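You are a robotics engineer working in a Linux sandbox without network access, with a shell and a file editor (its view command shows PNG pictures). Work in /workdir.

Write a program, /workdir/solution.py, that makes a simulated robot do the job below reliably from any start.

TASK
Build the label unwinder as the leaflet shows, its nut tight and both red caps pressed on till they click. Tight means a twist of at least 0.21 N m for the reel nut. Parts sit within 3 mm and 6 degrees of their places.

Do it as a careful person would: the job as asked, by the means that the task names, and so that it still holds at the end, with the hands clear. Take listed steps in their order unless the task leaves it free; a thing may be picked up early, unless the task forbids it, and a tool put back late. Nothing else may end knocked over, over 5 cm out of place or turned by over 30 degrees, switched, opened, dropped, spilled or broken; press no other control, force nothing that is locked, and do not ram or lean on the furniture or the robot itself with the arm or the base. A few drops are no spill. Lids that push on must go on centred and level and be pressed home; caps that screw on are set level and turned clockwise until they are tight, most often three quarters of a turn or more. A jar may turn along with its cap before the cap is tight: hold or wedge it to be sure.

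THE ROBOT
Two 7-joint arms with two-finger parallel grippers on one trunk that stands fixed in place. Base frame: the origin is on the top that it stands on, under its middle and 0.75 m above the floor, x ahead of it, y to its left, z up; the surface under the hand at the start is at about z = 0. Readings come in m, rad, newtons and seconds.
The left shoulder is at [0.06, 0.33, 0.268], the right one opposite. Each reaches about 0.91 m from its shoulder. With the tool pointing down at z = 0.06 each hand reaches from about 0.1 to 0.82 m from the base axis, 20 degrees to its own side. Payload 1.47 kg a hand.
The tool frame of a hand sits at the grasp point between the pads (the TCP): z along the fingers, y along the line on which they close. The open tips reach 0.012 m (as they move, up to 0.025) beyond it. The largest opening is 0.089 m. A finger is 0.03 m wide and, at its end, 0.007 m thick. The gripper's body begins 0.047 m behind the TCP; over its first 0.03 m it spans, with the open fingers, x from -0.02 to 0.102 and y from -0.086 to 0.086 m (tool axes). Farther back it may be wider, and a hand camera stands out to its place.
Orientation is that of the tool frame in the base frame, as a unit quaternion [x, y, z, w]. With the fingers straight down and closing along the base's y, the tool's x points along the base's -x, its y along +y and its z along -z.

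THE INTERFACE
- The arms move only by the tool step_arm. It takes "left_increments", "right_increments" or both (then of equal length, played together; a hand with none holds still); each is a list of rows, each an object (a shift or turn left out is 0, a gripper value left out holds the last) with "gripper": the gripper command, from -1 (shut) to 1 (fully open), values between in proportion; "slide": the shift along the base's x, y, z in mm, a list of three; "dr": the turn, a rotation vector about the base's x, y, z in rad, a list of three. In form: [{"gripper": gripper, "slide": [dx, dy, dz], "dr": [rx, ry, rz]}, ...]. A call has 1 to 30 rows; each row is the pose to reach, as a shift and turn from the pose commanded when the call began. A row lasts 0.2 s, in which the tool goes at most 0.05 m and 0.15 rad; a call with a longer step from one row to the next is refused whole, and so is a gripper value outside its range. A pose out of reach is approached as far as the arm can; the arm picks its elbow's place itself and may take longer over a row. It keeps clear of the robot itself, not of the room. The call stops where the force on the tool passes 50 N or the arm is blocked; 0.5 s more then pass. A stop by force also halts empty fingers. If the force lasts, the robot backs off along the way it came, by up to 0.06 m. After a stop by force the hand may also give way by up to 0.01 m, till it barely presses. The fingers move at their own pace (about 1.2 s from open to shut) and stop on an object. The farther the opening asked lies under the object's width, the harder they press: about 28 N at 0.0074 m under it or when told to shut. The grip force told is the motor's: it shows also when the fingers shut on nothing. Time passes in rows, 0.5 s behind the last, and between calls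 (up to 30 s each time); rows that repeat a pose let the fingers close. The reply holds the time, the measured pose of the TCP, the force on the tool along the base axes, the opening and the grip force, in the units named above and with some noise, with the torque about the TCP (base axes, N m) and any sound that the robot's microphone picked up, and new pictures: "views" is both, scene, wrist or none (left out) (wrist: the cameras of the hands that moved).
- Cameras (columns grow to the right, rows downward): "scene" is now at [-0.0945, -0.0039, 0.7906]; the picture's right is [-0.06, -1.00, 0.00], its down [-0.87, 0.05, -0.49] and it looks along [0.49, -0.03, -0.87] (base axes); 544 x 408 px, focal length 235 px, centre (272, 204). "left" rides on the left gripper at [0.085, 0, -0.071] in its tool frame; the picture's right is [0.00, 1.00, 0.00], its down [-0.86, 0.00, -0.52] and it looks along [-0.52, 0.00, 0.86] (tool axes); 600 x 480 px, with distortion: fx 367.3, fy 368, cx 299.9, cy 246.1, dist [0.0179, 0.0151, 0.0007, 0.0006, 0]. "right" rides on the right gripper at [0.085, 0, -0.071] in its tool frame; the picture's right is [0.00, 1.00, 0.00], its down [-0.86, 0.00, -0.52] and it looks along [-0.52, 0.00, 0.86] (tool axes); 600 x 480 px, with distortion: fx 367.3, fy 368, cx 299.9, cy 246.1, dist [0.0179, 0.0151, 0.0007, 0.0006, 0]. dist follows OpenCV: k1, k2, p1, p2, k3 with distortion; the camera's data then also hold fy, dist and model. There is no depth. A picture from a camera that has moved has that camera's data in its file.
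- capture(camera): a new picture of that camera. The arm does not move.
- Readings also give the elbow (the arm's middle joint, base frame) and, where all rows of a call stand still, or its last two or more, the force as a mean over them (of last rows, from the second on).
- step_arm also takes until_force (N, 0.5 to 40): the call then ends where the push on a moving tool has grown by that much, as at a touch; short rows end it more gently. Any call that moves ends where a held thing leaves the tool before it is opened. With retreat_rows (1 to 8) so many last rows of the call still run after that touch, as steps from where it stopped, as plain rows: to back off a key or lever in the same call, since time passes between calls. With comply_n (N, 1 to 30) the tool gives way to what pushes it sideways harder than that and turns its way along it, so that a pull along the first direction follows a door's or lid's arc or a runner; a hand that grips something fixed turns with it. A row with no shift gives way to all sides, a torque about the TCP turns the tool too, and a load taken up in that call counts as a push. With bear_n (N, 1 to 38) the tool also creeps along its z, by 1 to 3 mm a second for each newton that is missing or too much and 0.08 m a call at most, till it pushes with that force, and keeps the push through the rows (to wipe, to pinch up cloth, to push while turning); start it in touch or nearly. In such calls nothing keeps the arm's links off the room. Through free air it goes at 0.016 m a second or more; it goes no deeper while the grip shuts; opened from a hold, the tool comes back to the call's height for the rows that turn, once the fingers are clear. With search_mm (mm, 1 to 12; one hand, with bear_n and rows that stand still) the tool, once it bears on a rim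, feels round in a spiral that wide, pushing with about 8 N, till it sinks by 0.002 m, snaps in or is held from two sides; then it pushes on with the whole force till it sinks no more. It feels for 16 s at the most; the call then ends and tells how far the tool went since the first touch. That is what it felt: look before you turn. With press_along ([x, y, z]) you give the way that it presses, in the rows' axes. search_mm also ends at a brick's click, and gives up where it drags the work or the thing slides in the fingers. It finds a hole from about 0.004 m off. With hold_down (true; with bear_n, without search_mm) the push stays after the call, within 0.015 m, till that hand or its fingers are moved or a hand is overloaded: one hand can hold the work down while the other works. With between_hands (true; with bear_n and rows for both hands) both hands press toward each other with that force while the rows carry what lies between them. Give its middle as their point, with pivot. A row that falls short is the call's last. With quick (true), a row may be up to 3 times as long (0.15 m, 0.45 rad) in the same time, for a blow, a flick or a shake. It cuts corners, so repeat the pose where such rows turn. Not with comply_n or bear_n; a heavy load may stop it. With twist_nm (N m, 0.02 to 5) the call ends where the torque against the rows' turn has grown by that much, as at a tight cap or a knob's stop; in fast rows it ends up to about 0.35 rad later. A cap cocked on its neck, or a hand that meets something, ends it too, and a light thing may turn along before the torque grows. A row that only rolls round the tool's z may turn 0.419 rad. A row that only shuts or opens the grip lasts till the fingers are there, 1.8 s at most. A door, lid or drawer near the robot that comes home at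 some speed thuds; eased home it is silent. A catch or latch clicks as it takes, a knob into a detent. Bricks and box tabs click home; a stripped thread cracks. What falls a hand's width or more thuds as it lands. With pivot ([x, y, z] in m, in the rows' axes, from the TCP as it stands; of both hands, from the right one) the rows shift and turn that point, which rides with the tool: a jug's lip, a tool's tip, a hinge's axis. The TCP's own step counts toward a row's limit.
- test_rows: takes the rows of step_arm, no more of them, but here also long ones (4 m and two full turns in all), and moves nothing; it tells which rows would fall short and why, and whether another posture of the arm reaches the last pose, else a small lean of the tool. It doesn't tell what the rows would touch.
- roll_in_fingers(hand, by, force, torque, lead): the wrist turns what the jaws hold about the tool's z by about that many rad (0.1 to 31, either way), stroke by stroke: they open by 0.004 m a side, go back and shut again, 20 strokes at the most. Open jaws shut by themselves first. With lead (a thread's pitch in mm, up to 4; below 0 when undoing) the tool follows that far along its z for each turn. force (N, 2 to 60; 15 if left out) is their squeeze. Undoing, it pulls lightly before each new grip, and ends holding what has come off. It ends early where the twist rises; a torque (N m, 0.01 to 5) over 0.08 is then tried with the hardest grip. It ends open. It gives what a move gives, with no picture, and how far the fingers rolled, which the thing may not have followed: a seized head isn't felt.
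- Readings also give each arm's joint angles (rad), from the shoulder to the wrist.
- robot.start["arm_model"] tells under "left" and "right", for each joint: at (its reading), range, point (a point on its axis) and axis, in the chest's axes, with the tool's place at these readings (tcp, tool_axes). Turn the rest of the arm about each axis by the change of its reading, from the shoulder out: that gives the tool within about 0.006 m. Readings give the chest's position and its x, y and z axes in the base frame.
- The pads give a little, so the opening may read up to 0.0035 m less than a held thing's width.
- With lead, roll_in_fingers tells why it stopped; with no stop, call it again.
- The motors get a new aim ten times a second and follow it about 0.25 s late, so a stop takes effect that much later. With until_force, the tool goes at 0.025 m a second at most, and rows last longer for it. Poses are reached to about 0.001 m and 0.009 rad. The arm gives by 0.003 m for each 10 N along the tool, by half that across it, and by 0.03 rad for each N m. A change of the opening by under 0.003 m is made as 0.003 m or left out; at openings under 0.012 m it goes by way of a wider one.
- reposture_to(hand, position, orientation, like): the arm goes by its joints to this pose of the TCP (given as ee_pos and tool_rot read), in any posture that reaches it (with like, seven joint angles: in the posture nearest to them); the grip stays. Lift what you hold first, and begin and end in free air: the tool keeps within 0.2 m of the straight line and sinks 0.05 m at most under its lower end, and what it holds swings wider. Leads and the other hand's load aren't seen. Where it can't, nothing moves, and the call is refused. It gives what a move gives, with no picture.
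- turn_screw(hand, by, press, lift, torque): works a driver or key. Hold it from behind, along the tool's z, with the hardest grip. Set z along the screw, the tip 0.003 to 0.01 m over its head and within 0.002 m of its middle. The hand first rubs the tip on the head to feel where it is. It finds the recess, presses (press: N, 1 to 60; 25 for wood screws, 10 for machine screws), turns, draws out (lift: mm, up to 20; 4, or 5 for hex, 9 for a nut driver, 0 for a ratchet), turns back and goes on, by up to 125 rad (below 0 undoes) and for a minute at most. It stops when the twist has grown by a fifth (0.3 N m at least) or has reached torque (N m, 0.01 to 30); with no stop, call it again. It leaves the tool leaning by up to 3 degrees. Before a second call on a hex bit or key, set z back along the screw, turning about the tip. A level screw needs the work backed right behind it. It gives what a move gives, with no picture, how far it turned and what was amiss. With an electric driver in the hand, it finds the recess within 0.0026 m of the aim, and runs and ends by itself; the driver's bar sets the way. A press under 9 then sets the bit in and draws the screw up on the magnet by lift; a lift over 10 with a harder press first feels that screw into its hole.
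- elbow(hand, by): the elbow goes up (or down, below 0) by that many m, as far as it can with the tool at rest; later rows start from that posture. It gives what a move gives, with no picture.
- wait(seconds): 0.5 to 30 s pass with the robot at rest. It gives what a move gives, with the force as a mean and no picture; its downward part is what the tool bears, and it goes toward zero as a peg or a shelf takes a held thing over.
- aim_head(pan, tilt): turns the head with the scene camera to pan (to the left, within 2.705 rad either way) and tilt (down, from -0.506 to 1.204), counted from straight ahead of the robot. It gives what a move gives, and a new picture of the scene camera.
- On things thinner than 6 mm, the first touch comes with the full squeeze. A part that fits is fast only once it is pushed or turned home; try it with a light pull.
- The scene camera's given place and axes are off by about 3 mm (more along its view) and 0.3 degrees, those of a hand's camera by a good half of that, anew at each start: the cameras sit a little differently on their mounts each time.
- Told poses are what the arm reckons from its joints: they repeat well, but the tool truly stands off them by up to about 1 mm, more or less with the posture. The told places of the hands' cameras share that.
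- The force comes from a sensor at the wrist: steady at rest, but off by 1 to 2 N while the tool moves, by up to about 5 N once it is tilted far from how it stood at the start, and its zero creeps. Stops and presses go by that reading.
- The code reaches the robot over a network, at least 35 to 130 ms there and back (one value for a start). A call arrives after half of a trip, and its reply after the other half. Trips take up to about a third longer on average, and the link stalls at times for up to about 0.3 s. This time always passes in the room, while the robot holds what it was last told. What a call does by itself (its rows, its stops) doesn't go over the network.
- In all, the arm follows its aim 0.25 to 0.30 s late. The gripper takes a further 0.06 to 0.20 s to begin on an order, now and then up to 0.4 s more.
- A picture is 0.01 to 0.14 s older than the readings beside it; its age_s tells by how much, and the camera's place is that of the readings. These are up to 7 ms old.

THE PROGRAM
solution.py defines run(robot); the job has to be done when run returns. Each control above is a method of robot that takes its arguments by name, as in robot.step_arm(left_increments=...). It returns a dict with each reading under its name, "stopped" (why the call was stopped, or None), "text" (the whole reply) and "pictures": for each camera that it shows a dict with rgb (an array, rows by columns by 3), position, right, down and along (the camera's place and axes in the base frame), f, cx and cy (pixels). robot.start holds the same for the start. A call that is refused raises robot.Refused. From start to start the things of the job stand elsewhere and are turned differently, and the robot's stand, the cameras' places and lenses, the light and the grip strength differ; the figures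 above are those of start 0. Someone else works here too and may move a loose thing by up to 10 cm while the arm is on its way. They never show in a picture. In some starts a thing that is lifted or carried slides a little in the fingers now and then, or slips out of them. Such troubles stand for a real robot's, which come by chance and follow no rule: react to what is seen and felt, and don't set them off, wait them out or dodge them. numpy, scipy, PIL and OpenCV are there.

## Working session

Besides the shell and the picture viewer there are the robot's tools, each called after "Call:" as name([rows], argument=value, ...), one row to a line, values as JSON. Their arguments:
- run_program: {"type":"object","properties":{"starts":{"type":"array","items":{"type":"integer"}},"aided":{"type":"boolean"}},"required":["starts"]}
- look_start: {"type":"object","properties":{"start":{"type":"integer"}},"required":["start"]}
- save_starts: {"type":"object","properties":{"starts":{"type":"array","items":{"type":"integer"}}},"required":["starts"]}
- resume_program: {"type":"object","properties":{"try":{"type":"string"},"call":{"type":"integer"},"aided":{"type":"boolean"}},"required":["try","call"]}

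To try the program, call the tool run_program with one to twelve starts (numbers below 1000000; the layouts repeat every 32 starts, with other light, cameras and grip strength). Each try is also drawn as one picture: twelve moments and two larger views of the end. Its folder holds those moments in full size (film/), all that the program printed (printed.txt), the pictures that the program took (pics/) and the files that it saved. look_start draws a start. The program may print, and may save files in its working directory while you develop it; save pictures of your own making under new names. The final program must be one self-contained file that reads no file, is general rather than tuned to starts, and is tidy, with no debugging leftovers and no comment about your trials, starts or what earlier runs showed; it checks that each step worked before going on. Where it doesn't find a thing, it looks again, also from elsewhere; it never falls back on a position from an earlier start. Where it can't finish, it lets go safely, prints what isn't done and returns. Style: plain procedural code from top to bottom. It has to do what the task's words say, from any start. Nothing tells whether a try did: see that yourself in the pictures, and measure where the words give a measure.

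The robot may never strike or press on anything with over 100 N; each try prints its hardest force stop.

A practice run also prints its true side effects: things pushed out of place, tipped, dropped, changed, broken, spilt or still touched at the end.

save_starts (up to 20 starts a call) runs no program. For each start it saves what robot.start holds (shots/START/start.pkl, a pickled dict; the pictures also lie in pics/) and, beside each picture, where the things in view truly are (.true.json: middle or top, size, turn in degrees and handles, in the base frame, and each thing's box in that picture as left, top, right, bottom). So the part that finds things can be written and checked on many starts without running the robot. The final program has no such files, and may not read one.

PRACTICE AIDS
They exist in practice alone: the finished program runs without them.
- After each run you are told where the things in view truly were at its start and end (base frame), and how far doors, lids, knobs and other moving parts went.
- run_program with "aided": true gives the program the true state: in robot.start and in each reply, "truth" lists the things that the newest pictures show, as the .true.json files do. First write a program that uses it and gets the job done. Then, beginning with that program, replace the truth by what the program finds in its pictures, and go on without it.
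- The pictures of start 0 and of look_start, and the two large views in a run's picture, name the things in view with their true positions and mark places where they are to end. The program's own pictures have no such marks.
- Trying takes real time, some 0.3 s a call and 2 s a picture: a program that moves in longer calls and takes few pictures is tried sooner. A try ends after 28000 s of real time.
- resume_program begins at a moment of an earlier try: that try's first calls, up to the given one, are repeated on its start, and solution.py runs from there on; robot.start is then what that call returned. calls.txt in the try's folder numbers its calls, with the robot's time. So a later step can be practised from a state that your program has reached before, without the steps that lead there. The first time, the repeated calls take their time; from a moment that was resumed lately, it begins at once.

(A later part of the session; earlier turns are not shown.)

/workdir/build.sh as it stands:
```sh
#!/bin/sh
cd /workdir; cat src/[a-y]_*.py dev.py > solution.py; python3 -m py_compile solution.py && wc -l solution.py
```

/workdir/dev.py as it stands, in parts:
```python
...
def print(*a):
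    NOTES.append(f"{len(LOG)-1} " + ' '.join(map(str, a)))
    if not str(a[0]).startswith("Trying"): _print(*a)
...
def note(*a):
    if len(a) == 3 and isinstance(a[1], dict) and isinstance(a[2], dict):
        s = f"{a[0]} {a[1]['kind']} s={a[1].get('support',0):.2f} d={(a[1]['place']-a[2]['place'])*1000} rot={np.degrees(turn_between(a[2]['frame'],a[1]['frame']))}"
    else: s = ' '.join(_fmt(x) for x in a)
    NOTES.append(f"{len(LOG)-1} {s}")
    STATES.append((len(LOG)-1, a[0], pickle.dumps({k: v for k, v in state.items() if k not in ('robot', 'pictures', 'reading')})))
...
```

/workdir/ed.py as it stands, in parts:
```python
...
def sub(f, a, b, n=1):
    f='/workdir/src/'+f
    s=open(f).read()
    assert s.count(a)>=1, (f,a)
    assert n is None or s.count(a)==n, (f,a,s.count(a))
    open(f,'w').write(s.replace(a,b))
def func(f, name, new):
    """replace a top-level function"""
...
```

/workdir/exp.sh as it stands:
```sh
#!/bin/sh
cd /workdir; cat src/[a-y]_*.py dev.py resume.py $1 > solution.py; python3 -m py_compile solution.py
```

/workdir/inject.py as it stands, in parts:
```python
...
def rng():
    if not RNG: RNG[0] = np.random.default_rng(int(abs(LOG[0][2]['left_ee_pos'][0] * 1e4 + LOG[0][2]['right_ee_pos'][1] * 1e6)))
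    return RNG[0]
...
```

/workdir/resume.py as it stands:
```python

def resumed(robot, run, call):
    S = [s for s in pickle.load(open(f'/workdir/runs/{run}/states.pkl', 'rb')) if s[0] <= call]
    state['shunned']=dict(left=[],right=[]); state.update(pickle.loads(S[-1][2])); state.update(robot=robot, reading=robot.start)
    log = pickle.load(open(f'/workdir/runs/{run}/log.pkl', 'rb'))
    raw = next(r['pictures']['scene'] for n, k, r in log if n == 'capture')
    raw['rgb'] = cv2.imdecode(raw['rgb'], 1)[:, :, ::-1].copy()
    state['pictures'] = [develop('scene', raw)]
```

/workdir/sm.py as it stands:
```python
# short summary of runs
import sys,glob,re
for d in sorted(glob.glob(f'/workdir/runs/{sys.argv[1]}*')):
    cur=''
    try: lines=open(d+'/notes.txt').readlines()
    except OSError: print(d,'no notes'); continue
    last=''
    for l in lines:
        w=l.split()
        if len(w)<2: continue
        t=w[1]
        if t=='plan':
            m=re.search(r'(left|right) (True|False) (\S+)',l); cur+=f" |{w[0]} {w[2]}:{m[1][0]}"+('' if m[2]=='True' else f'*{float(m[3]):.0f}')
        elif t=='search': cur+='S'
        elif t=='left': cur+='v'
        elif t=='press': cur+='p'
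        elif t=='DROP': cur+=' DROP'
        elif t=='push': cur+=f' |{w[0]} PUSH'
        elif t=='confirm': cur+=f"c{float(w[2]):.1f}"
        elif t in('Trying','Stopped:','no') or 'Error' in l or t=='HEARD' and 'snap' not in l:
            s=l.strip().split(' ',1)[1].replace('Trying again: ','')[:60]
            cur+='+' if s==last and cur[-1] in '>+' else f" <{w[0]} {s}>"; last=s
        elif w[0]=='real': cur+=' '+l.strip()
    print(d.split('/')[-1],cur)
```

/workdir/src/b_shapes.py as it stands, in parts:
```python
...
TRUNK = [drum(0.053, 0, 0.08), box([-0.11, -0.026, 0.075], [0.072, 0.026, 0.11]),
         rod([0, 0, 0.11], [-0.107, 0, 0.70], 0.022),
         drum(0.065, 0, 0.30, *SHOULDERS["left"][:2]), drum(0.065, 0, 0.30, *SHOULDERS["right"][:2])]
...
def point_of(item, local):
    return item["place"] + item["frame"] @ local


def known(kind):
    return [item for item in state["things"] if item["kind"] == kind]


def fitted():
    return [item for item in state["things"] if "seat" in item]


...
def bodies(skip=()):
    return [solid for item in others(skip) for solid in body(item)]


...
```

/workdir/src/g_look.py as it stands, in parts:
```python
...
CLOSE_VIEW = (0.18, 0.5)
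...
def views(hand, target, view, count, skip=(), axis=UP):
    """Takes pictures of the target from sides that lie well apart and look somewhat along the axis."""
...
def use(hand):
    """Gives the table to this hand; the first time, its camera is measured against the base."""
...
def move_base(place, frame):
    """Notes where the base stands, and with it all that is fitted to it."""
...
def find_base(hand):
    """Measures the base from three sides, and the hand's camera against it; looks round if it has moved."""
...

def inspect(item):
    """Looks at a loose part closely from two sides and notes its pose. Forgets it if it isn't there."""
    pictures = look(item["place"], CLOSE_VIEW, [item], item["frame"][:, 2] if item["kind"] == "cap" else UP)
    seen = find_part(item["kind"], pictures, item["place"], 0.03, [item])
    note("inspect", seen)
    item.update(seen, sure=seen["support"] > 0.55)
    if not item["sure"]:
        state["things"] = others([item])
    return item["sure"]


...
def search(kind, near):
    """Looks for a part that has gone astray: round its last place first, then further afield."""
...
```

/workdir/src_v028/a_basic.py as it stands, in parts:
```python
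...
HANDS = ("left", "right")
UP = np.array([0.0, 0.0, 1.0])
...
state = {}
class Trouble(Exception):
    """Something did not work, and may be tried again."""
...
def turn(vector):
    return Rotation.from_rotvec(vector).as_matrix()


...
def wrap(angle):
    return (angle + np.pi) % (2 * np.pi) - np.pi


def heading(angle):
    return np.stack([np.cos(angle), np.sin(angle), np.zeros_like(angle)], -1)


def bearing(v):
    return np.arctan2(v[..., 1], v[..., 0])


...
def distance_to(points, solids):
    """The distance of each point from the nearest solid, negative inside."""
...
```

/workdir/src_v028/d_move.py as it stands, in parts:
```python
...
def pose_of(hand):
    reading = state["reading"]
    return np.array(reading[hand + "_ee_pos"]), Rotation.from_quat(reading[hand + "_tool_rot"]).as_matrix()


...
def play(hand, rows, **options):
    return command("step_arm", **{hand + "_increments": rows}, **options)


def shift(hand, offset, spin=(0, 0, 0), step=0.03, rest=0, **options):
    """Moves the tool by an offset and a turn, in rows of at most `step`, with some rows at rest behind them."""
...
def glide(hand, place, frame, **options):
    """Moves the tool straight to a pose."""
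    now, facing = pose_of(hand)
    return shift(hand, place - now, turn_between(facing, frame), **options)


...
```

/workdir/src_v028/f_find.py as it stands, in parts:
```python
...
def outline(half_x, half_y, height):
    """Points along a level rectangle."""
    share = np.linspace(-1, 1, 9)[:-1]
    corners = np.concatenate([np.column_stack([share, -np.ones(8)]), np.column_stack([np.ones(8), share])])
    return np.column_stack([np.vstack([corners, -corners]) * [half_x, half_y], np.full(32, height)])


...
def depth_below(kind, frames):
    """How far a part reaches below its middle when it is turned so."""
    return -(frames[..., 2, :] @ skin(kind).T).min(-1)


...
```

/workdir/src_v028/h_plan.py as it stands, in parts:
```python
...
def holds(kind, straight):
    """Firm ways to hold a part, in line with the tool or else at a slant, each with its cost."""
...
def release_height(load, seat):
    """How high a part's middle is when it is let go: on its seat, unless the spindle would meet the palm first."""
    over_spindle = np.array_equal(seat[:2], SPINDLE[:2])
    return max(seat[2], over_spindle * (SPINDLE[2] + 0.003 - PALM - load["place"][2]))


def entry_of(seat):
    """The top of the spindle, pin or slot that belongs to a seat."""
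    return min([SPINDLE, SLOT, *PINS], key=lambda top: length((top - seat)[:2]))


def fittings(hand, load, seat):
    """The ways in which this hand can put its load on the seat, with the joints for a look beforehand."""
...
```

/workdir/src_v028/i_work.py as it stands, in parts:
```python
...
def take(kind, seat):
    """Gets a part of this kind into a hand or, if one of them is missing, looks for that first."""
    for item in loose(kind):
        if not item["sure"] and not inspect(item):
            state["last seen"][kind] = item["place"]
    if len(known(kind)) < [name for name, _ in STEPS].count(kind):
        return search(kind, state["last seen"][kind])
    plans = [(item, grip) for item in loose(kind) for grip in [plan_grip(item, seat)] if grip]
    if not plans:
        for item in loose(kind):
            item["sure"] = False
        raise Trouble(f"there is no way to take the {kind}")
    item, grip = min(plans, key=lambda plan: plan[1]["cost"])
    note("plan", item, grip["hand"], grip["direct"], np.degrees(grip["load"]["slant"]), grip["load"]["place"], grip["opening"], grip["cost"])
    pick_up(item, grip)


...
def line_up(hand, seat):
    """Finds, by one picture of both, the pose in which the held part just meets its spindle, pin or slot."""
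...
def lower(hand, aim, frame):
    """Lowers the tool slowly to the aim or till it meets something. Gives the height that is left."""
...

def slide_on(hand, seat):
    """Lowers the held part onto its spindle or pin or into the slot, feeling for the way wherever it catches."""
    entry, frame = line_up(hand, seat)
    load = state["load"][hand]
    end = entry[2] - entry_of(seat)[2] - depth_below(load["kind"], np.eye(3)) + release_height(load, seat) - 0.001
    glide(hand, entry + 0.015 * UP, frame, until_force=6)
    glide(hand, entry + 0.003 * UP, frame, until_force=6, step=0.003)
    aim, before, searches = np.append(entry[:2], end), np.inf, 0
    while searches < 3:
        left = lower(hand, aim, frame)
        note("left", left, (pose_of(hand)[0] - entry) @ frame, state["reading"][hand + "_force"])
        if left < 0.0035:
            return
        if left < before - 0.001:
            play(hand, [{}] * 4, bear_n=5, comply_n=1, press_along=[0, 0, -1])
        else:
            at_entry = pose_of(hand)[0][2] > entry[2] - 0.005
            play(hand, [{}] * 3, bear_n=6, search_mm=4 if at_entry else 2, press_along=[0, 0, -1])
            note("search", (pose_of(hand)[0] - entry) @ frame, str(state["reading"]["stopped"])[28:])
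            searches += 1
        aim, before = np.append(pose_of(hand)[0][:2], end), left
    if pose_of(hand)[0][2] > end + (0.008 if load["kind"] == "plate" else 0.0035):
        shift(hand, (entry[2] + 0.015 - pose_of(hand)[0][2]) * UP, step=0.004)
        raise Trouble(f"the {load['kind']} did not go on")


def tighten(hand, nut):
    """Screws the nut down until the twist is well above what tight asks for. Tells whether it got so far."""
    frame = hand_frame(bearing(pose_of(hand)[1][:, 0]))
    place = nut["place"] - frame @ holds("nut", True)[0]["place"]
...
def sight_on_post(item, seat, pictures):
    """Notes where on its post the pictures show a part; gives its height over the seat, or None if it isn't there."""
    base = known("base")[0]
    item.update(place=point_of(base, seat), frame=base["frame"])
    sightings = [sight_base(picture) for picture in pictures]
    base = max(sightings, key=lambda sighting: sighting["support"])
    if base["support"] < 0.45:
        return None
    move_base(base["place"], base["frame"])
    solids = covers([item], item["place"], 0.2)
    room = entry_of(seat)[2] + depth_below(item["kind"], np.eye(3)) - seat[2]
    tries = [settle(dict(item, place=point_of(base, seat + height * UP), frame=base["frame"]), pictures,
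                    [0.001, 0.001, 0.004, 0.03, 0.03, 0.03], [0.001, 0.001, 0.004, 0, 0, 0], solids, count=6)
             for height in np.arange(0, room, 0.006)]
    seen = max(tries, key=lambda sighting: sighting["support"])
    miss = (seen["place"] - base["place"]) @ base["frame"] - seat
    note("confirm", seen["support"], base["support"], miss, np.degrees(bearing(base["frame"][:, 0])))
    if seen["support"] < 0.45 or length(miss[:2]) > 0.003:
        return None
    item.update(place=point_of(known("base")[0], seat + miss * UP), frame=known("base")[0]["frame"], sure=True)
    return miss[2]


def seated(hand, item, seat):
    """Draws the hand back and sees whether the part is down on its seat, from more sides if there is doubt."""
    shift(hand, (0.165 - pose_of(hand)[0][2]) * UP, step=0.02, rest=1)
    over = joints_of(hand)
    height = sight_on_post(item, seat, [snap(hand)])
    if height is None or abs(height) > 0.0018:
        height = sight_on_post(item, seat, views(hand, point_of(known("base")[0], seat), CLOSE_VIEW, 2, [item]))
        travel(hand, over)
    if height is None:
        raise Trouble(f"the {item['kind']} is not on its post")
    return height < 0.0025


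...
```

View /workdir/a.png

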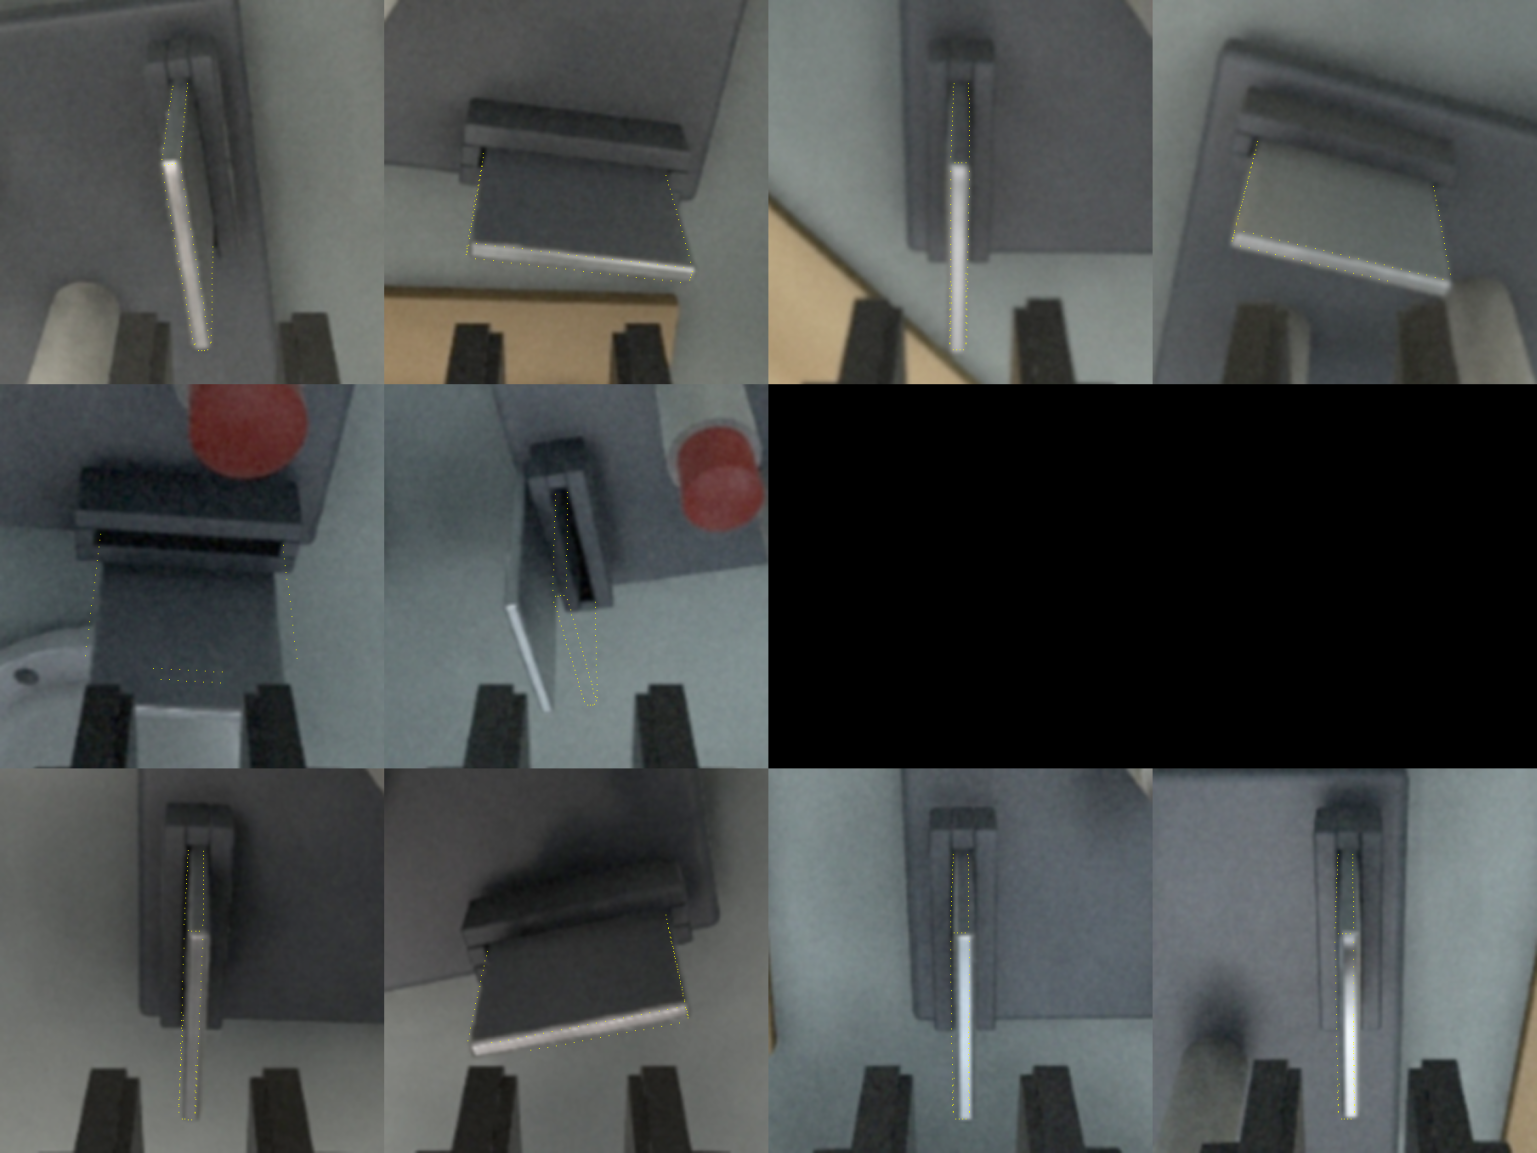

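```bash
cd /workdir && python3 - <<'E'
from ed import *
sub('i_work.py','''    item.update(place=point_of(base, seat), frame=base["frame"])
''','''    item.update(place=point_of(base, seat), frame=base["frame"], sure=False)
''')
sub('i_work.py','''        height = sight_on_post(item, seat, views(hand, point_of(known("base")[0], seat), CLOSE_VIEW, 2, [item]))
''','''        pictures = views(hand, point_of(known("base")[0], seat), CLOSE_VIEW, 2, [item], telling_side(item))
        height = sight_on_post(item, seat, pictures)
''')
sub('i_work.py','''    return height < 0.0025
''','''    return height < (0.005 if item["kind"] == "plate" else 0.0025)
''')
sub('g_look.py','''def inspect(item):''','''def telling_side(item):
    """The line along which a part is best looked at: into a cap's bore, or onto the plate's face."""
    return dict(cap=item["frame"][:, 2], plate=item["frame"][:, 0]).get(item["kind"], UP)


def inspect(item):''')
sub('g_look.py','''[item], item["frame"][:, 2] if item["kind"] == "cap" else UP)''','''[item], telling_side(item))''')
func('i_work.py','slide_on','''
def slide_on(hand, seat):
    """Lowers the held part onto its spindle or pin or into the slot, feeling for the way wherever it catches.

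    The plate may have slid down in the fingers unseen; once it is well inside the slot, it drops home."""
    entry, frame = line_up(hand, seat)
    load = state["load"][hand]
    end = entry[2] - entry_of(seat)[2] - depth_below(load["kind"], np.eye(3)) + release_height(load, seat) - 0.001
    near_enough = 0.012 if load["kind"] == "plate" else 0.0035
    glide(hand, entry + 0.015 * UP, frame, until_force=6)
    glide(hand, entry + 0.003 * UP, frame, until_force=6, step=0.003)
    aim, before, searches = np.append(entry[:2], end), np.inf, 0
    while True:
        left = lower(hand, aim, frame)
        note("left", left, (pose_of(hand)[0] - entry) @ frame, state["reading"][hand + "_force"])
        if left < near_enough:
            return
        if searches == 3:
            shift(hand, (entry[2] + 0.015 - pose_of(hand)[0][2]) * UP, step=0.004)
            raise Trouble(f"the {load['kind']} did not go on")
        if left < before - 0.001:
            play(hand, [{}] * 4, bear_n=5, comply_n=1, press_along=[0, 0, -1])
        else:
            at_entry = pose_of(hand)[0][2] > entry[2] - 0.005
            play(hand, [{}] * 3, bear_n=6, search_mm=4 if at_entry else 2, press_along=[0, 0, -1])
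            note("search", (pose_of(hand)[0] - entry) @ frame, str(state["reading"]["stopped"])[28:])
            searches += 1
        aim, before = np.append(pose_of(hand)[0][:2], end), left
''')
E
grep -h -B3 -A3 "did not get round\|not where it was" runs/028_start{195,202,209,193,212}/notes.txt | cut -c1-170
```

```text
238 hover cap s=0.88 d=[-0.1  0.6 -0.1] rot=[ 0.  0. -0.]
238 ends cap 0 -6.823
240 grip right [-0.5  1.   3.3] 0.032 stopped in row 2 (right hand): the force on the tool changed by as muc
242 Trying again: the fingers did not get round the cap.
247 ends cap 0 -11.38
247 inspect cap [ 570.9 -383.4    8. ] ax[0.0, -0.0, 1.0] s=0.80
247 plan cap [ 570.9 -383.4    8. ] ax[0.0, -0.0, 1.0] s=0.80 right True 0 [11.  0. 21.] 0.032 1.068
--
36 plan disc [272.6  52.8  18.5] ax[-0.0, -0.0, 1.0] s=0.86 right True 0 [ 0.  0. 24.] 0.04 0.1213
39 hover disc s=0.83 d=[-0.4 -0.6  0.3] rot=[ 0.1 -0.   0. ]
42 grip right [ 0.2 -0.  -0.2] 0 None
44 Trying again: the fingers did not get round the disc.
48 inspect disc [236.1  41.1  23. ] ax[0.19, 0.24, -0.95] s=0.24
52 spot disc [223.7  37.4  18.5] ax[-0.0, -0.0, 1.0] s=0.88
52 plan disc [167.9 145.4  18.5] ax[0.0, -0.0, 1.0] s=0.87 right True 0 [ 0.  0. 24.] 0.04 0.1176
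--
64 hover roll s=0.77 d=[0.4 0.5 0.6] rot=[-0.   0.2  0. ]
64 ends roll 2.817 0
67 grip right [ 0.8 -0.1  0.2] 0 None
69 Trying again: the fingers did not get round the roll.
73 ends roll -1 -1
73 inspect roll [273.8 253.1  41.1] ax[-0.98, 0.08, 0.18] s=0.21
77 ends roll 0 0
--
38 confirm 0.8819 0.772 [-0.2 -0.6  0.9] 178.5
38 plan disc [227.6  88.2  18.5] ax[0.0, -0.0, 1.0] s=0.81 right True 0 [ 0.  0. 24.] 0.04 0.1339
41 hover disc s=0.13 d=[-0.7  2.8 -0. ] rot=[-0.1  0.   0. ]
41 Trying again: the disc is not where it was.
45 inspect disc [194.1  40.8  10. ] ax[0.02, 0.05, -1.0] s=0.40
49 spot disc [189.5  36.1  18.5] ax[0.0, -0.0, 1.0] s=0.83
49 plan disc [189.5  36.1  18.5] ax[0.0, -0.0, 1.0] s=0.83 right True 0 [ 0.  0. 24.] 0.04 0.1219
--
170 confirm 0.8148 0.7398 [-0.1  0.8  1.3] -89.49
170 plan roller [ 200.7 -167.7   22.8] ax[0.01, 0.98, 0.18] s=0.81 left False 65 [ 4.  0. 14.] 0.036 4.711
173 hover roller s=0.25 d=[-0.2  3.6 -0. ] rot=[-0.1  0.  -0.9]
173 Trying again: the roller is not where it was.
177 inspect roller [ 212.8 -203.    19.5] ax[-0.39, -0.91, 0.17] s=0.16
183 spot roller [ 201.6 -243.1   17.2] ax[-0.02, -1.0, 0.02] s=0.82
191 inspect roller [ 201.2 -242.3   17.4] ax[0.02, 1.0, 0.01] s=0.78
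```

```bash
cd /workdir && cat > e7.py <<'E'
CHANCE = {}
_line_up2 = line_up
SEEN = set(); WHEN = []
def line_up(hand, seat):
    if not WHEN: WHEN.extend(rng().choice(10, 2, replace=False))
    n = len(fitted())
    if n in WHEN and n not in SEEN:
        SEEN.add(n); base = known('base')[0]
        for _ in range(50):
            d = rng().uniform(.03, .10) * heading(rng().uniform(0, 6.28)); fr = turn(rng().uniform(-.3, .3) * UP) @ base['frame']
            pts = base['place'] + d + outline(.115, .065, .004) @ fr.T
            if distance_to(pts, bodies([base] + fitted()) + TRUNK).min() > 0: break
        move_base(base['place'] + d, fr); note('DROP base moved', d)
    return _line_up2(hand, seat)
E
cat inject.py e7.py > e7x.py; ./exp.sh e7x.py
```

```text
(no output)
```

Call:
run_program(starts=[242,274,228,230,232,235], aided=true)

```text
start 242: the program ran to its end; ended at 1478 s after 602 calls; force stops 0; side effects: none; picture: runs/029_start242/film.png
truly, at the start (base frame, m): unwinder base middle [0.259, -0.22, 0.054], turned -154.0 degrees; reel disc middle [0.132, 0.167, 0.019], turned 54.0 degrees; reel disc middle [0.22, 0.028, 0.019], turned -56.0 degrees; pickup label roll middle [0.072, 0.073, 0.029], turned -56.0 degrees; brass bush middle [0.111, 0.024, 0.014], turned 6.0 degrees; guide roller middle [0.317, -0.33, 0.028], turned -15.0 degrees; guide roller middle [0.374, -0.408, 0.036], turned 25.0 degrees; peel plate middle [0.504, -0.417, 0.038], turned -64.0 degrees; reel nut middle [0.436, -0.501, 0.013], turned -159.0 degrees; pin cap middle [0.46, -0.431, 0.016], turned 25.0 degrees; pin cap middle [0.413, -0.335, 0.016], turned 63.0 degrees; unwinder leaflet middle [0.5, -0.053, 0.133], turned -55.0 degrees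; right window handle middle [0.545, 0.182, 0.527], turned to 0.0 degrees (shut 0.0, open 90.0); guide board middle [0.441, -0.381, 0.012], turned -64.0 degrees; reel board middle [0.153, 0.055, 0.004], turned -56.0 degrees
truly, at the end (base frame, m): unwinder base middle [0.259, -0.22, 0.054], turned -154.0 degrees; reel disc middle [0.304, -0.198, 0.083], turned -44.0 degrees; reel disc middle [0.303, -0.198, 0.038], turned -129.0 degrees; guide roller middle [0.195, -0.226, 0.044], turned -28.0 degrees; guide roller middle [0.241, -0.264, 0.044], turned 147.0 degrees; peel plate middle [0.504, -0.417, 0.038], turned -64.0 degrees; reel nut middle [0.304, -0.198, 0.102], turned 54.0 degrees; pin cap middle [0.46, -0.431, 0.016], turned 25.0 degrees; pin cap middle [0.224, 0.001, 0.016], turned -24.0 degrees; right window handle middle [0.545, 0.182, 0.527], turned to 0.0 degrees (shut 0.0, open 90.0)
truly, parts that move: right window handle turns from 0 (shut) to 90 (open) degrees: 0 at the start, 0 to 0 on the way, 0 at the end
Stopped: the cap could not be fitted. Not fitted: cap, cap, plate.

start 274: the program ran to its end; ended at 1095 s after 453 calls; force stops 0; side effects: none; picture: runs/029_start274/film.png
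truly, at the start (base frame, m): unwinder base middle [0.259, -0.22, 0.054], turned -154.0 degrees; reel disc middle [0.132, 0.167, 0.019], turned 54.0 degrees; reel disc middle [0.22, 0.028, 0.019], turned -56.0 degrees; pickup label roll middle [0.072, 0.073, 0.029], turned -56.0 degrees; brass bush middle [0.111, 0.024, 0.014], turned 6.0 degrees; guide roller middle [0.317, -0.33, 0.028], turned -15.0 degrees; guide roller middle [0.374, -0.408, 0.036], turned 25.0 degrees; peel plate middle [0.504, -0.417, 0.038], turned -64.0 degrees; reel nut middle [0.436, -0.501, 0.013], turned -159.0 degrees; pin cap middle [0.46, -0.431, 0.016], turned 25.0 degrees; pin cap middle [0.413, -0.335, 0.016], turned 63.0 degrees; unwinder leaflet middle [0.5, -0.053, 0.133], turned -55.0 degrees; guide board middle [0.441, -0.381, 0.012], turned -64.0 degrees; reel board middle [0.153, 0.055, 0.004], turned -56.0 degrees
truly, at the end (base frame, m): unwinder base middle [0.259, -0.22, 0.054], turned -154.0 degrees; reel disc middle [0.304, -0.198, 0.083], turned -43.0 degrees; reel disc middle [0.304, -0.198, 0.038], turned -96.0 degrees; guide roller middle [0.195, -0.225, 0.044], turned -96.0 degrees; guide roller middle [0.242, -0.264, 0.044], turned -77.0 degrees; peel plate middle [0.181, -0.289, 0.046], turned 26.0 degrees; reel nut middle [0.304, -0.198, 0.102], turned 158.0 degrees; pin cap middle [0.241, -0.264, 0.08], turned 17.0 degrees; pin cap middle [0.195, -0.226, 0.08], turned 38.0 degrees; right window handle middle [0.545, 0.182, 0.527], turned to 0.0 degrees (shut 0.0, open 90.0)
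truly, parts that move: right window handle turns from 0 (shut) to 90 (open) degrees: 0 at the start, 0 to 0 on the way, 0 at the end; right window sash turns from 0 (shut) to 80 (open) degrees: 0 at the start, 0 to 0 on the way, 0 at the end
The unwinder is built.

start 228: the program ran to its end; ended at 697 s after 299 calls; force stops 0; side effects: none; picture: runs/029_start228/film.png
truly, at the start (base frame, m): unwinder base middle [0.299, -0.033, 0.054], turned -174.0 degrees; reel disc middle [0.315, 0.412, 0.019], turned 136.0 degrees; reel disc middle [0.346, 0.238, 0.019], turned -81.0 degrees; pickup label roll middle [0.237, 0.277, 0.029], turned -79.0 degrees; brass bush middle [0.209, 0.202, 0.012], turned 92.0 degrees; guide roller middle [0.453, -0.131, 0.036], turned -100.0 degrees; guide roller middle [0.475, -0.225, 0.036], turned -176.0 degrees; peel plate middle [0.461, -0.269, 0.038], turned -77.0 degrees; reel nut middle [0.313, -0.139, 0.012], turned 83.0 degrees; pin cap middle [0.325, -0.23, 0.008], turned -37.0 degrees; pin cap middle [0.408, -0.179, 0.016], turned 137.0 degrees; unwinder leaflet middle [0.578, 0.078, 0.133], turned -74.0 degrees; guide board middle [0.409, -0.22, 0.012], turned -77.0 degrees; reel board middle [0.297, 0.291, 0.004], turned -81.0 degrees
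truly, at the end (base frame, m): unwinder base middle [0.299, -0.033, 0.054], turned -174.0 degrees; reel disc middle [0.349, -0.029, 0.083], turned 80.0 degrees; reel disc middle [0.349, -0.028, 0.038], turned -142.0 degrees; guide roller middle [0.238, -0.017, 0.044], turned -47.0 degrees; guide roller middle [0.268, -0.069, 0.044], turned -133.0 degrees; peel plate middle [0.203, -0.072, 0.046], turned 6.0 degrees; reel nut middle [0.349, -0.028, 0.102], turned 81.0 degrees; pin cap middle [0.268, -0.068, 0.08], turned 23.0 degrees; pin cap middle [0.238, -0.017, 0.08], turned 156.0 degrees
The unwinder is built.

start 230: the program ran to its end; ended at 763 s after 310 calls; force stops 0; side effects: none; picture: runs/029_start230/film.png
truly, at the start (base frame, m): unwinder base middle [0.37, -0.126, 0.054], turned 129.0 degrees; reel disc middle [0.191, 0.138, 0.019], turned -60.0 degrees; reel disc middle [0.251, 0.034, 0.019], turned -60.0 degrees; pickup label roll middle [0.106, 0.089, 0.029], turned -60.0 degrees; brass bush middle [0.121, 0.014, 0.014], turned 141.0 degrees; guide roller middle [0.442, -0.391, 0.036], turned 42.0 degrees; guide roller middle [0.525, -0.295, 0.036], turned -125.0 degrees; peel plate middle [0.546, -0.387, 0.038], turned -56.0 degrees; reel nut middle [0.428, -0.313, 0.016], turned -42.0 degrees; pin cap middle [0.396, -0.359, 0.016], turned 141.0 degrees; pin cap middle [0.47, -0.246, 0.008], turned 28.0 degrees; unwinder leaflet middle [0.531, -0.023, 0.133], turned -56.0 degrees; guide board middle [0.479, -0.359, 0.012], turned -56.0 degrees; reel board middle [0.187, 0.066, 0.004], turned -60.0 degrees
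truly, at the end (base frame, m): unwinder base middle [0.37, -0.126, 0.054], turned 129.0 degrees; reel disc middle [0.401, -0.165, 0.038], turned 156.0 degrees; reel disc middle [0.402, -0.166, 0.083], turned -59.0 degrees; guide roller middle [0.324, -0.12, 0.044], turned 73.0 degrees; guide roller middle [0.35, -0.066, 0.044], turned -109.0 degrees; peel plate middle [0.284, -0.067, 0.046], turned -51.0 degrees; reel nut middle [0.402, -0.165, 0.102], turned -45.0 degrees; pin cap middle [0.349, -0.066, 0.08], turned -102.0 degrees; pin cap middle [0.323, -0.119, 0.08], turned 57.0 degrees
The unwinder is built.

start 232: the program ran to its end; ended at 783 s after 330 calls; force stops 0; side effects: none; picture: runs/029_start232/film.png
truly, at the start (base frame, m): unwinder base middle [0.352, -0.087, 0.054], turned -43.0 degrees; reel disc middle [0.156, 0.174, 0.019], turned -45.0 degrees; reel disc middle [0.241, 0.089, 0.019], turned -45.0 degrees; pickup label roll middle [0.087, 0.105, 0.029], turned -45.0 degrees; brass bush middle [0.131, 0.002, 0.012], turned -30.0 degrees; guide roller middle [0.513, -0.36, 0.036], turned -124.0 degrees; guide roller middle [0.417, -0.258, 0.036], turned -24.0 degrees; peel plate middle [0.597, -0.285, 0.038], turned -47.0 degrees; reel nut middle [0.511, -0.145, 0.012], turned 21.0 degrees; pin cap middle [0.622, -0.301, 0.016], turned 109.0 degrees; pin cap middle [0.497, -0.296, 0.016], turned -47.0 degrees; unwinder leaflet middle [0.49, 0.085, 0.133], turned -44.0 degrees; guide board middle [0.527, -0.268, 0.012], turned -47.0 degrees; reel board middle [0.17, 0.104, 0.004], turned -45.0 degrees
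truly, at the end (base frame, m): unwinder base middle [0.352, -0.087, 0.054], turned -43.0 degrees; reel disc middle [0.315, -0.053, 0.083], turned -52.0 degrees; reel disc middle [0.315, -0.053, 0.038], turned -57.0 degrees; guide roller middle [0.399, -0.088, 0.044], turned 54.0 degrees; guide roller middle [0.381, -0.144, 0.044], turned 11.0 degrees; peel plate middle [0.445, -0.134, 0.046], turned -43.0 degrees; reel nut middle [0.315, -0.053, 0.102], turned 66.0 degrees; pin cap middle [0.399, -0.088, 0.08], turned 38.0 degrees; pin cap middle [0.38, -0.144, 0.08], turned -33.0 degrees; right window handle middle [0.519, 0.3, 0.527], turned to 0.0 degrees (shut 0.0, open 90.0)
truly, parts that move: right window handle turns from 0 (shut) to 90 (open) degrees: 0 at the start, 0 to 0 on the way, 0 at the end
The unwinder is built.

start 235: the program ran to its end; ended at 759 s after 313 calls; force stops 0; side effects: none; picture: runs/029_start235/film.png
truly, at the start (base frame, m): unwinder base middle [0.265, -0.187, 0.054], turned 13.0 degrees; reel disc middle [0.188, 0.145, 0.019], turned -57.0 degrees; reel disc middle [0.254, 0.045, 0.019], turned -57.0 degrees; pickup label roll middle [0.065, 0.149, 0.027], turned -143.0 degrees; brass bush middle [0.133, -0.002, 0.014], turned 2.0 degrees; guide roller middle [0.467, -0.312, 0.036], turned 66.0 degrees; guide roller middle [0.425, -0.333, 0.036], turned -105.0 degrees; peel plate middle [0.528, -0.389, 0.038], turned -56.0 degrees; reel nut middle [0.392, -0.287, 0.011], turned -94.0 degrees; pin cap middle [0.337, -0.324, 0.008], turned -78.0 degrees; pin cap middle [0.511, -0.448, 0.008], turned -107.0 degrees; unwinder leaflet middle [0.509, -0.019, 0.133], turned -59.0 degrees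; guide board middle [0.462, -0.361, 0.012], turned -56.0 degrees; reel board middle [0.188, 0.073, 0.004], turned -57.0 degrees
truly, at the end (base frame, m): unwinder base middle [0.265, -0.187, 0.054], turned 13.0 degrees; reel disc middle [0.216, -0.199, 0.083], turned 26.0 degrees; reel disc middle [0.216, -0.198, 0.038], turned -38.0 degrees; guide roller middle [0.329, -0.195, 0.044], turned 147.0 degrees; guide roller middle [0.292, -0.149, 0.044], turned 152.0 degrees; peel plate middle [0.356, -0.136, 0.046], turned 13.0 degrees; reel nut middle [0.216, -0.199, 0.102], turned -103.0 degrees; pin cap middle [0.328, -0.195, 0.08], turned -173.0 degrees; pin cap middle [0.292, -0.148, 0.08], turned -105.0 degrees; right window handle middle [0.572, 0.194, 0.527], turned to 0.0 degrees (shut 0.0, open 90.0)
truly, parts that move: right window handle turns from 0 (shut) to 90 (open) degrees: 0 at the start, 0 to 0 on the way, 0 at the end
The unwinder is built.
```

```bash
cd /workdir && ./build.sh; python3 sm.py 029 | cut -c1-900; sed -n '/plan cap/,$p' runs/029_start242/notes.txt | grep -v " ends " | head -14 | cut -c1-170
```

```text
1850 solution.py
029_start228  |26 bush:r*-20 |45 bush:r DROP <62 the base is not where it was.>vvvSvc0.9 |75 disc:rvc0.8 |94 roll:r DROP <111 the base is not where it was.>vc0.8 |121 disc:lvc0.8 |146 nut:l*-35 |167 nut:lvc0.8 |190 roller:lvvc0.9 |210 roller:lvvvc0.7 |232 cap:lvvpc0.9 |257 cap:lvpc0.9 |280 plate:rvc0.9 real 1369s cpu 91s
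029_start230  |19 bush:rvc0.9 |38 disc:r <47 the disc has left the fingers.> |51 disc:r DROP <68 the base is not where it was.>vc0.7 |78 roll:rvc0.8 |97 disc:rvc0.7 |116 nut:rvc0.8 |140 roller:rvc0.9 |159 roller:r DROP <178 the base is not where it was.>vc0.9 |197 cap:rvpc0.9 |221 cap:r*-90 |241 cap:r*45 |261 cap:rvvppc0.9 |287 plate:rvvSvc0.7 real 1514s cpu 84s
029_start232  |23 bush:r*150 |43 bush:lvc0.9 |70 disc:lvc0.8 |89 roll:r <99 the roll has left the fingers.> |108 roll:r <111 the roll is not where it was.> |126 roll:rvc0.8 |145 disc:rvc0.7 |167 nut:r DROP <185 the base is not where it was.>vvvc0.8 |203 roller:rvvc0.9 |223 roller:r DROP <240 the base is not where it was.>vc1.0 |255 cap:rvvppc0.9 |281 cap:rvvppc0.9 |308 plate:rvvSvc0.6 real 1576s cpu 97s
029_start235  |17 bush:l DROP <43 the base is not where it was.>vc0.9 |53 disc:lvc0.8 |79 roll:l*-35 |100 roll:lvc0.9 |119 disc:l*-20 |138 disc:lvc0.7 |160 nut:rvvSvc0.8 |189 roller:rvc0.9c0.8 |213 roller:rvc0.8c0.7 |237 cap:r DROP <254 the base is not where it was.>vppc0.9 |269 cap:rvvpc0.9 |295 plate:rvc0.7 real 1493s cpu 104s
029_start242  |18 bush:rvc0.9 |37 disc:r <45 the fingers did not get round the disc.> |53 disc:rvvSvc0.8 |79 roll:rvc0.9 |101 disc:r DROP <124 the base is not where it was.>vc0.8 |156 nut:r*75 |176 nut:rvc0.8 |203 roller:l <223 HEARD thud> <223 the left arm did not get through: stopped (left hand): the h> |231 roller:l*-160 |250 roller:l <260 the left arm did not get through: stopped (left hand): the h> |269 roller:l*55 |290 roller:lvvc0.9 |311 roller:l*-55 |332 roller:lvc0.9 |351 cap:l*20 |371 cap:l DROP <380 the left hand cannot bring the cap to its place.> <381 the left arm did not get through: stopped (left hand): the h> |385 cap:l*20 |406 cap:r*0 |424 cap:r*0 |442 cap:r*0 |460 cap:r*0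 |478 cap:r*0 |496 cap:r*0 |514 cap:r*0 |532 cap:r*0 |550 cap:r*0 |568 cap:r*0 |586 cap:r*0 <600 Stopped: the cap could not be fitted. Not fitted: cap, cap, > real 2874s cpu 528s
029_start274  |22 bush:rvc0.9 |41 disc:rvc0.8 |60 roll:rvvSvc0.9 |84 disc:rvvc0.7 |103 nut:r*-55 |123 nut:r*-135 |145 nut:r*-35 |166 nut:rvvc0.8 |191 roller:l DROP <218 the base is not where it was.>vc0.9 |228 roller:l*150 |247 roller:lvc0.9 |266 cap:l*20 |285 cap:lvvpc0.9 |310 cap:r*0 |334 cap:l <345 the fingers did not get round the cap.> |353 cap:lvppc0.9 |377 plate:r DROP <390 reposture_to was refused (it found no way there; nothing mov>+ |400 plate:r <417 the base is not where it was.> <417 the right hand cannot bring the plate to its place.> |427 plate:rvvSvc0.9 real 2321s cpu 278s
351 plan cap [ 412.3 -335.    16. ] ax[-0.0, 0.0, 1.0] s=0.92 left False 20 [-7.7  0.  23. ] 0.032 3.898
354 hover cap s=0.93 d=[0.1 0.3 0. ] rot=[ 0. -0.  0.]
357 grip left [ 0.9 -0.6  0. ] 0.0159 None
360 load cap s=0.84 d=[-0.   0.6 -0. ] rot=[ 0.  -0.1  0. ]
360 set down [225.4  -0.6  40.3] 20 0 0.2925
371 inspect cap [225.5  -0.5  16. ] ax[-0.0, 0.0, 1.0] s=0.92
371 plan cap [225.5  -0.5  16. ] ax[-0.0, 0.0, 1.0] s=0.92 left True 0 [ 0.  0. 21.] 0.032 0.2474
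374 hover cap s=0.92 d=[-0.4 -0.  -0.1] rot=[-0. -0.  0.]
377 grip left [ 0.3  0.2 -0.3] 0.0156 None
380 load cap s=0.82 d=[-0.2  0.4  0.3] rot=[ 0.  -0.2  0. ]
380 DROP base moved [-37.2 -15.1   0. ]
380 Trying again: the left hand cannot bring the cap to its place.
380 set down [225.4   0.   37. ] 0.1877 0 4.131
381 Trying again: the left arm did not get through: stopped (left hand): the held thing left the tool; the commanded pose is now the measured one.
```

```bash
cd /workdir && export OMP_NUM_THREADS=1 OPENBLAS_NUM_THREADS=1 && python3 - <<'E'
from ed import *
sub('i_work.py','''    """Gets a part of this kind into a hand or, if one of them is missing, looks for that first."""
''','''    """Gets a part of this kind into a hand or, if one of them is missing, looks for that first."""
    if not any(fittings(hand, load, seat) for load in holds(kind, True) for hand in HANDS):
        find_base(use(state["active"]))
        raise Trouble(f"no hand reaches the place of the {kind}")
''')
E
cat > pool.py <<'E'
from dv import *
import re
P={}
for f in sorted(glob.glob('runs/02[1-9]_*/states.pkl')):
    s=int(re.search(r'start(\d+)',f)[1])%32
    S=[x for x in pickle.load(open(f,'rb')) if x[1]=='plan']
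    if not S: continue
    st=pickle.loads(S[0][2]); th=st['things']
    if len(th)==14 and not any('seat' in t for t in th): P[s]=th; AM=st['arm_model']
print(sorted(P)); pickle.dump((P,AM),open('pool.pkl','wb'))
for s in sorted(P):
    lf=P[s][0]; print(s,' '.join(f"{t['kind'][:5]} {((t['place']-lf['place'])@lf['frame'])[:2].round(2)} {np.degrees(wrap(bearing(t['frame'][:,0])-bearing(lf['frame'][:,0]))):.0f}" for t in P[s][1:4]), 'robot',((-lf['place'])@lf['frame'])[:2].round(2),f"{np.degrees(bearing(lf['frame'][:,0])):.0f}")
E
python3 pool.py
```

```text
[0, 1, 2, 3, 4, 5, 6, 8, 10, 11, 12, 13, 14, 15, 16, 17, 18, 19, 20, 21, 22, 23, 24, 25, 26, 27, 28, 29, 30]
0 base [ 0.03 -0.21] 77 reel  [-0.26 -0.13] 4 guide [ 0.24 -0.15] -3 robot [-0.13 -0.51] -81
1 base [ 0.01 -0.18] -140 reel  [-0.26 -0.12] 1 guide [ 0.26 -0.11] 9 robot [-0.31 -0.3 ] -41
2 base [-0.05 -0.2 ] -94 reel  [-0.28 -0.17] 13 guide [ 0.24 -0.12] 2 robot [-0.27 -0.38] -55
3 base [ 0.01 -0.15] 137 reel  [-0.26 -0.12] 178 guide [ 0.25 -0.14] -2 robot [-0.32 -0.28] -47
4 base [ 0.03 -0.2 ] -101 reel  [-0.28 -0.11] 173 guide [ 0.24 -0.15] -3 robot [-0.09 -0.48] -74
5 base [-0.   -0.14] 2 reel  [-0.26 -0.13] 1 guide [ 0.25 -0.13] -0 robot [-0.31 -0.3 ] -45
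6 base [-0.   -0.09] -175 reel  [-0.27 -0.14] 176 guide [ 0.25 -0.13] -0 robot [-0.32 -0.33] -56
8 base [ 0.02 -0.12] 1 reel  [-0.24 -0.11] 179 guide [ 0.27 -0.13] -3 robot [-0.3 -0.3] -44
10 base [ 0.   -0.11] 11 reel  [-0.27 -0.13] -178 guide [ 0.25 -0.14] -1 robot [-0.37 -0.31] -44
11 base [ 0.02 -0.2 ] 72 reel  [-0.24 -0.13] -178 guide [ 0.27 -0.12] 3 robot [-0.28 -0.33] -59
12 base [ 0.03 -0.17] -127 reel  [-0.24 -0.13] -1 guide [ 0.27 -0.13] 0 robot [ 0.02 -0.4 ] -94
13 base [ 0.02 -0.17] -106 reel  [-0.27 -0.13] -4 guide [ 0.26 -0.14] -1 robot [-0.04 -0.48] -89
14 base [-0.03 -0.17] 88 reel  [-0.26 -0.12] -3 guide [ 0.2  -0.17] 3 robot [-0.32 -0.29] -46
15 base [ 0.04 -0.14] 11 reel  [-0.23 -0.15] -175 guide [ 0.28 -0.11] 5 robot [-0.25 -0.31] -50
16 base [ 0.03 -0.13] -14 reel  [-0.25 -0.13] 178 guide [ 0.28 -0.14] -5 robot [-0.3  -0.33] -47
17 base [ 0.02 -0.18] 39 reel  [-0.25 -0.12] 174 guide [ 0.26 -0.15] -3 robot [-0.05 -0.46] -88
18 base [-0.  -0.2] -99 reel  [-0.29 -0.13] -1 guide [ 0.24 -0.14] -8 robot [-0.33 -0.28] -55
19 base [ 0.03 -0.2 ] -83 reel  [-0.22 -0.14] 2 guide [ 0.3  -0.12] 2 robot [-0.38 -0.29] -35
20 base [-0.01 -0.15] 6 reel  [-0.27 -0.14] -3 guide [ 0.24 -0.13] 2 robot [-0.02 -0.4 ] -95
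21 base [-0.   -0.15] -90 reel  [-0.25 -0.14] -178 guide [ 0.27 -0.13] 2 robot [-0.28 -0.33] -47
22 base [-0.02 -0.13] -4 reel  [-0.28 -0.12] -3 guide [ 0.22 -0.15] -4 robot [-0.16 -0.5 ] -78
23 base [ 0.02 -0.19] 111 reel  [-0.26 -0.12] 0 guide [ 0.26 -0.13] -0 robot [-0.32 -0.32] -49
24 base [ 0.03 -0.12] -3 reel  [-0.23 -0.13] 179 guide [ 0.28 -0.13] 3 robot [-0.28 -0.3 ] -50
25 base [-0.01 -0.13] 4 reel  [-0.27 -0.13] 2 guide [ 0.25 -0.13] 0 robot [-0.32 -0.32] -58
26 base [ 0.01 -0.14] 92 reel  [-0.28 -0.12] -178 guide [ 0.25 -0.13] 0 robot [-0.31 -0.3 ] -50
27 base [-0.01 -0.18] -54 reel  [-0.27 -0.12] -179 guide [ 0.24 -0.15] -6 robot [ 0.06 -0.41] -88
28 base [ 0.02 -0.2 ] -131 reel  [-0.24 -0.12] 177 guide [ 0.27 -0.14] -1 robot [-0.43 -0.24] -29
29 base [ 0.05 -0.19] 51 reel  [-0.23 -0.15] -175 guide [ 0.28 -0.11] 5 robot [-0.28 -0.32] -61
30 base [ 0.04 -0.15] -103 reel  [-0.26 -0.12] 0 guide [ 0.25 -0.13] 0 robot [-0.02 -0.42] -89
```

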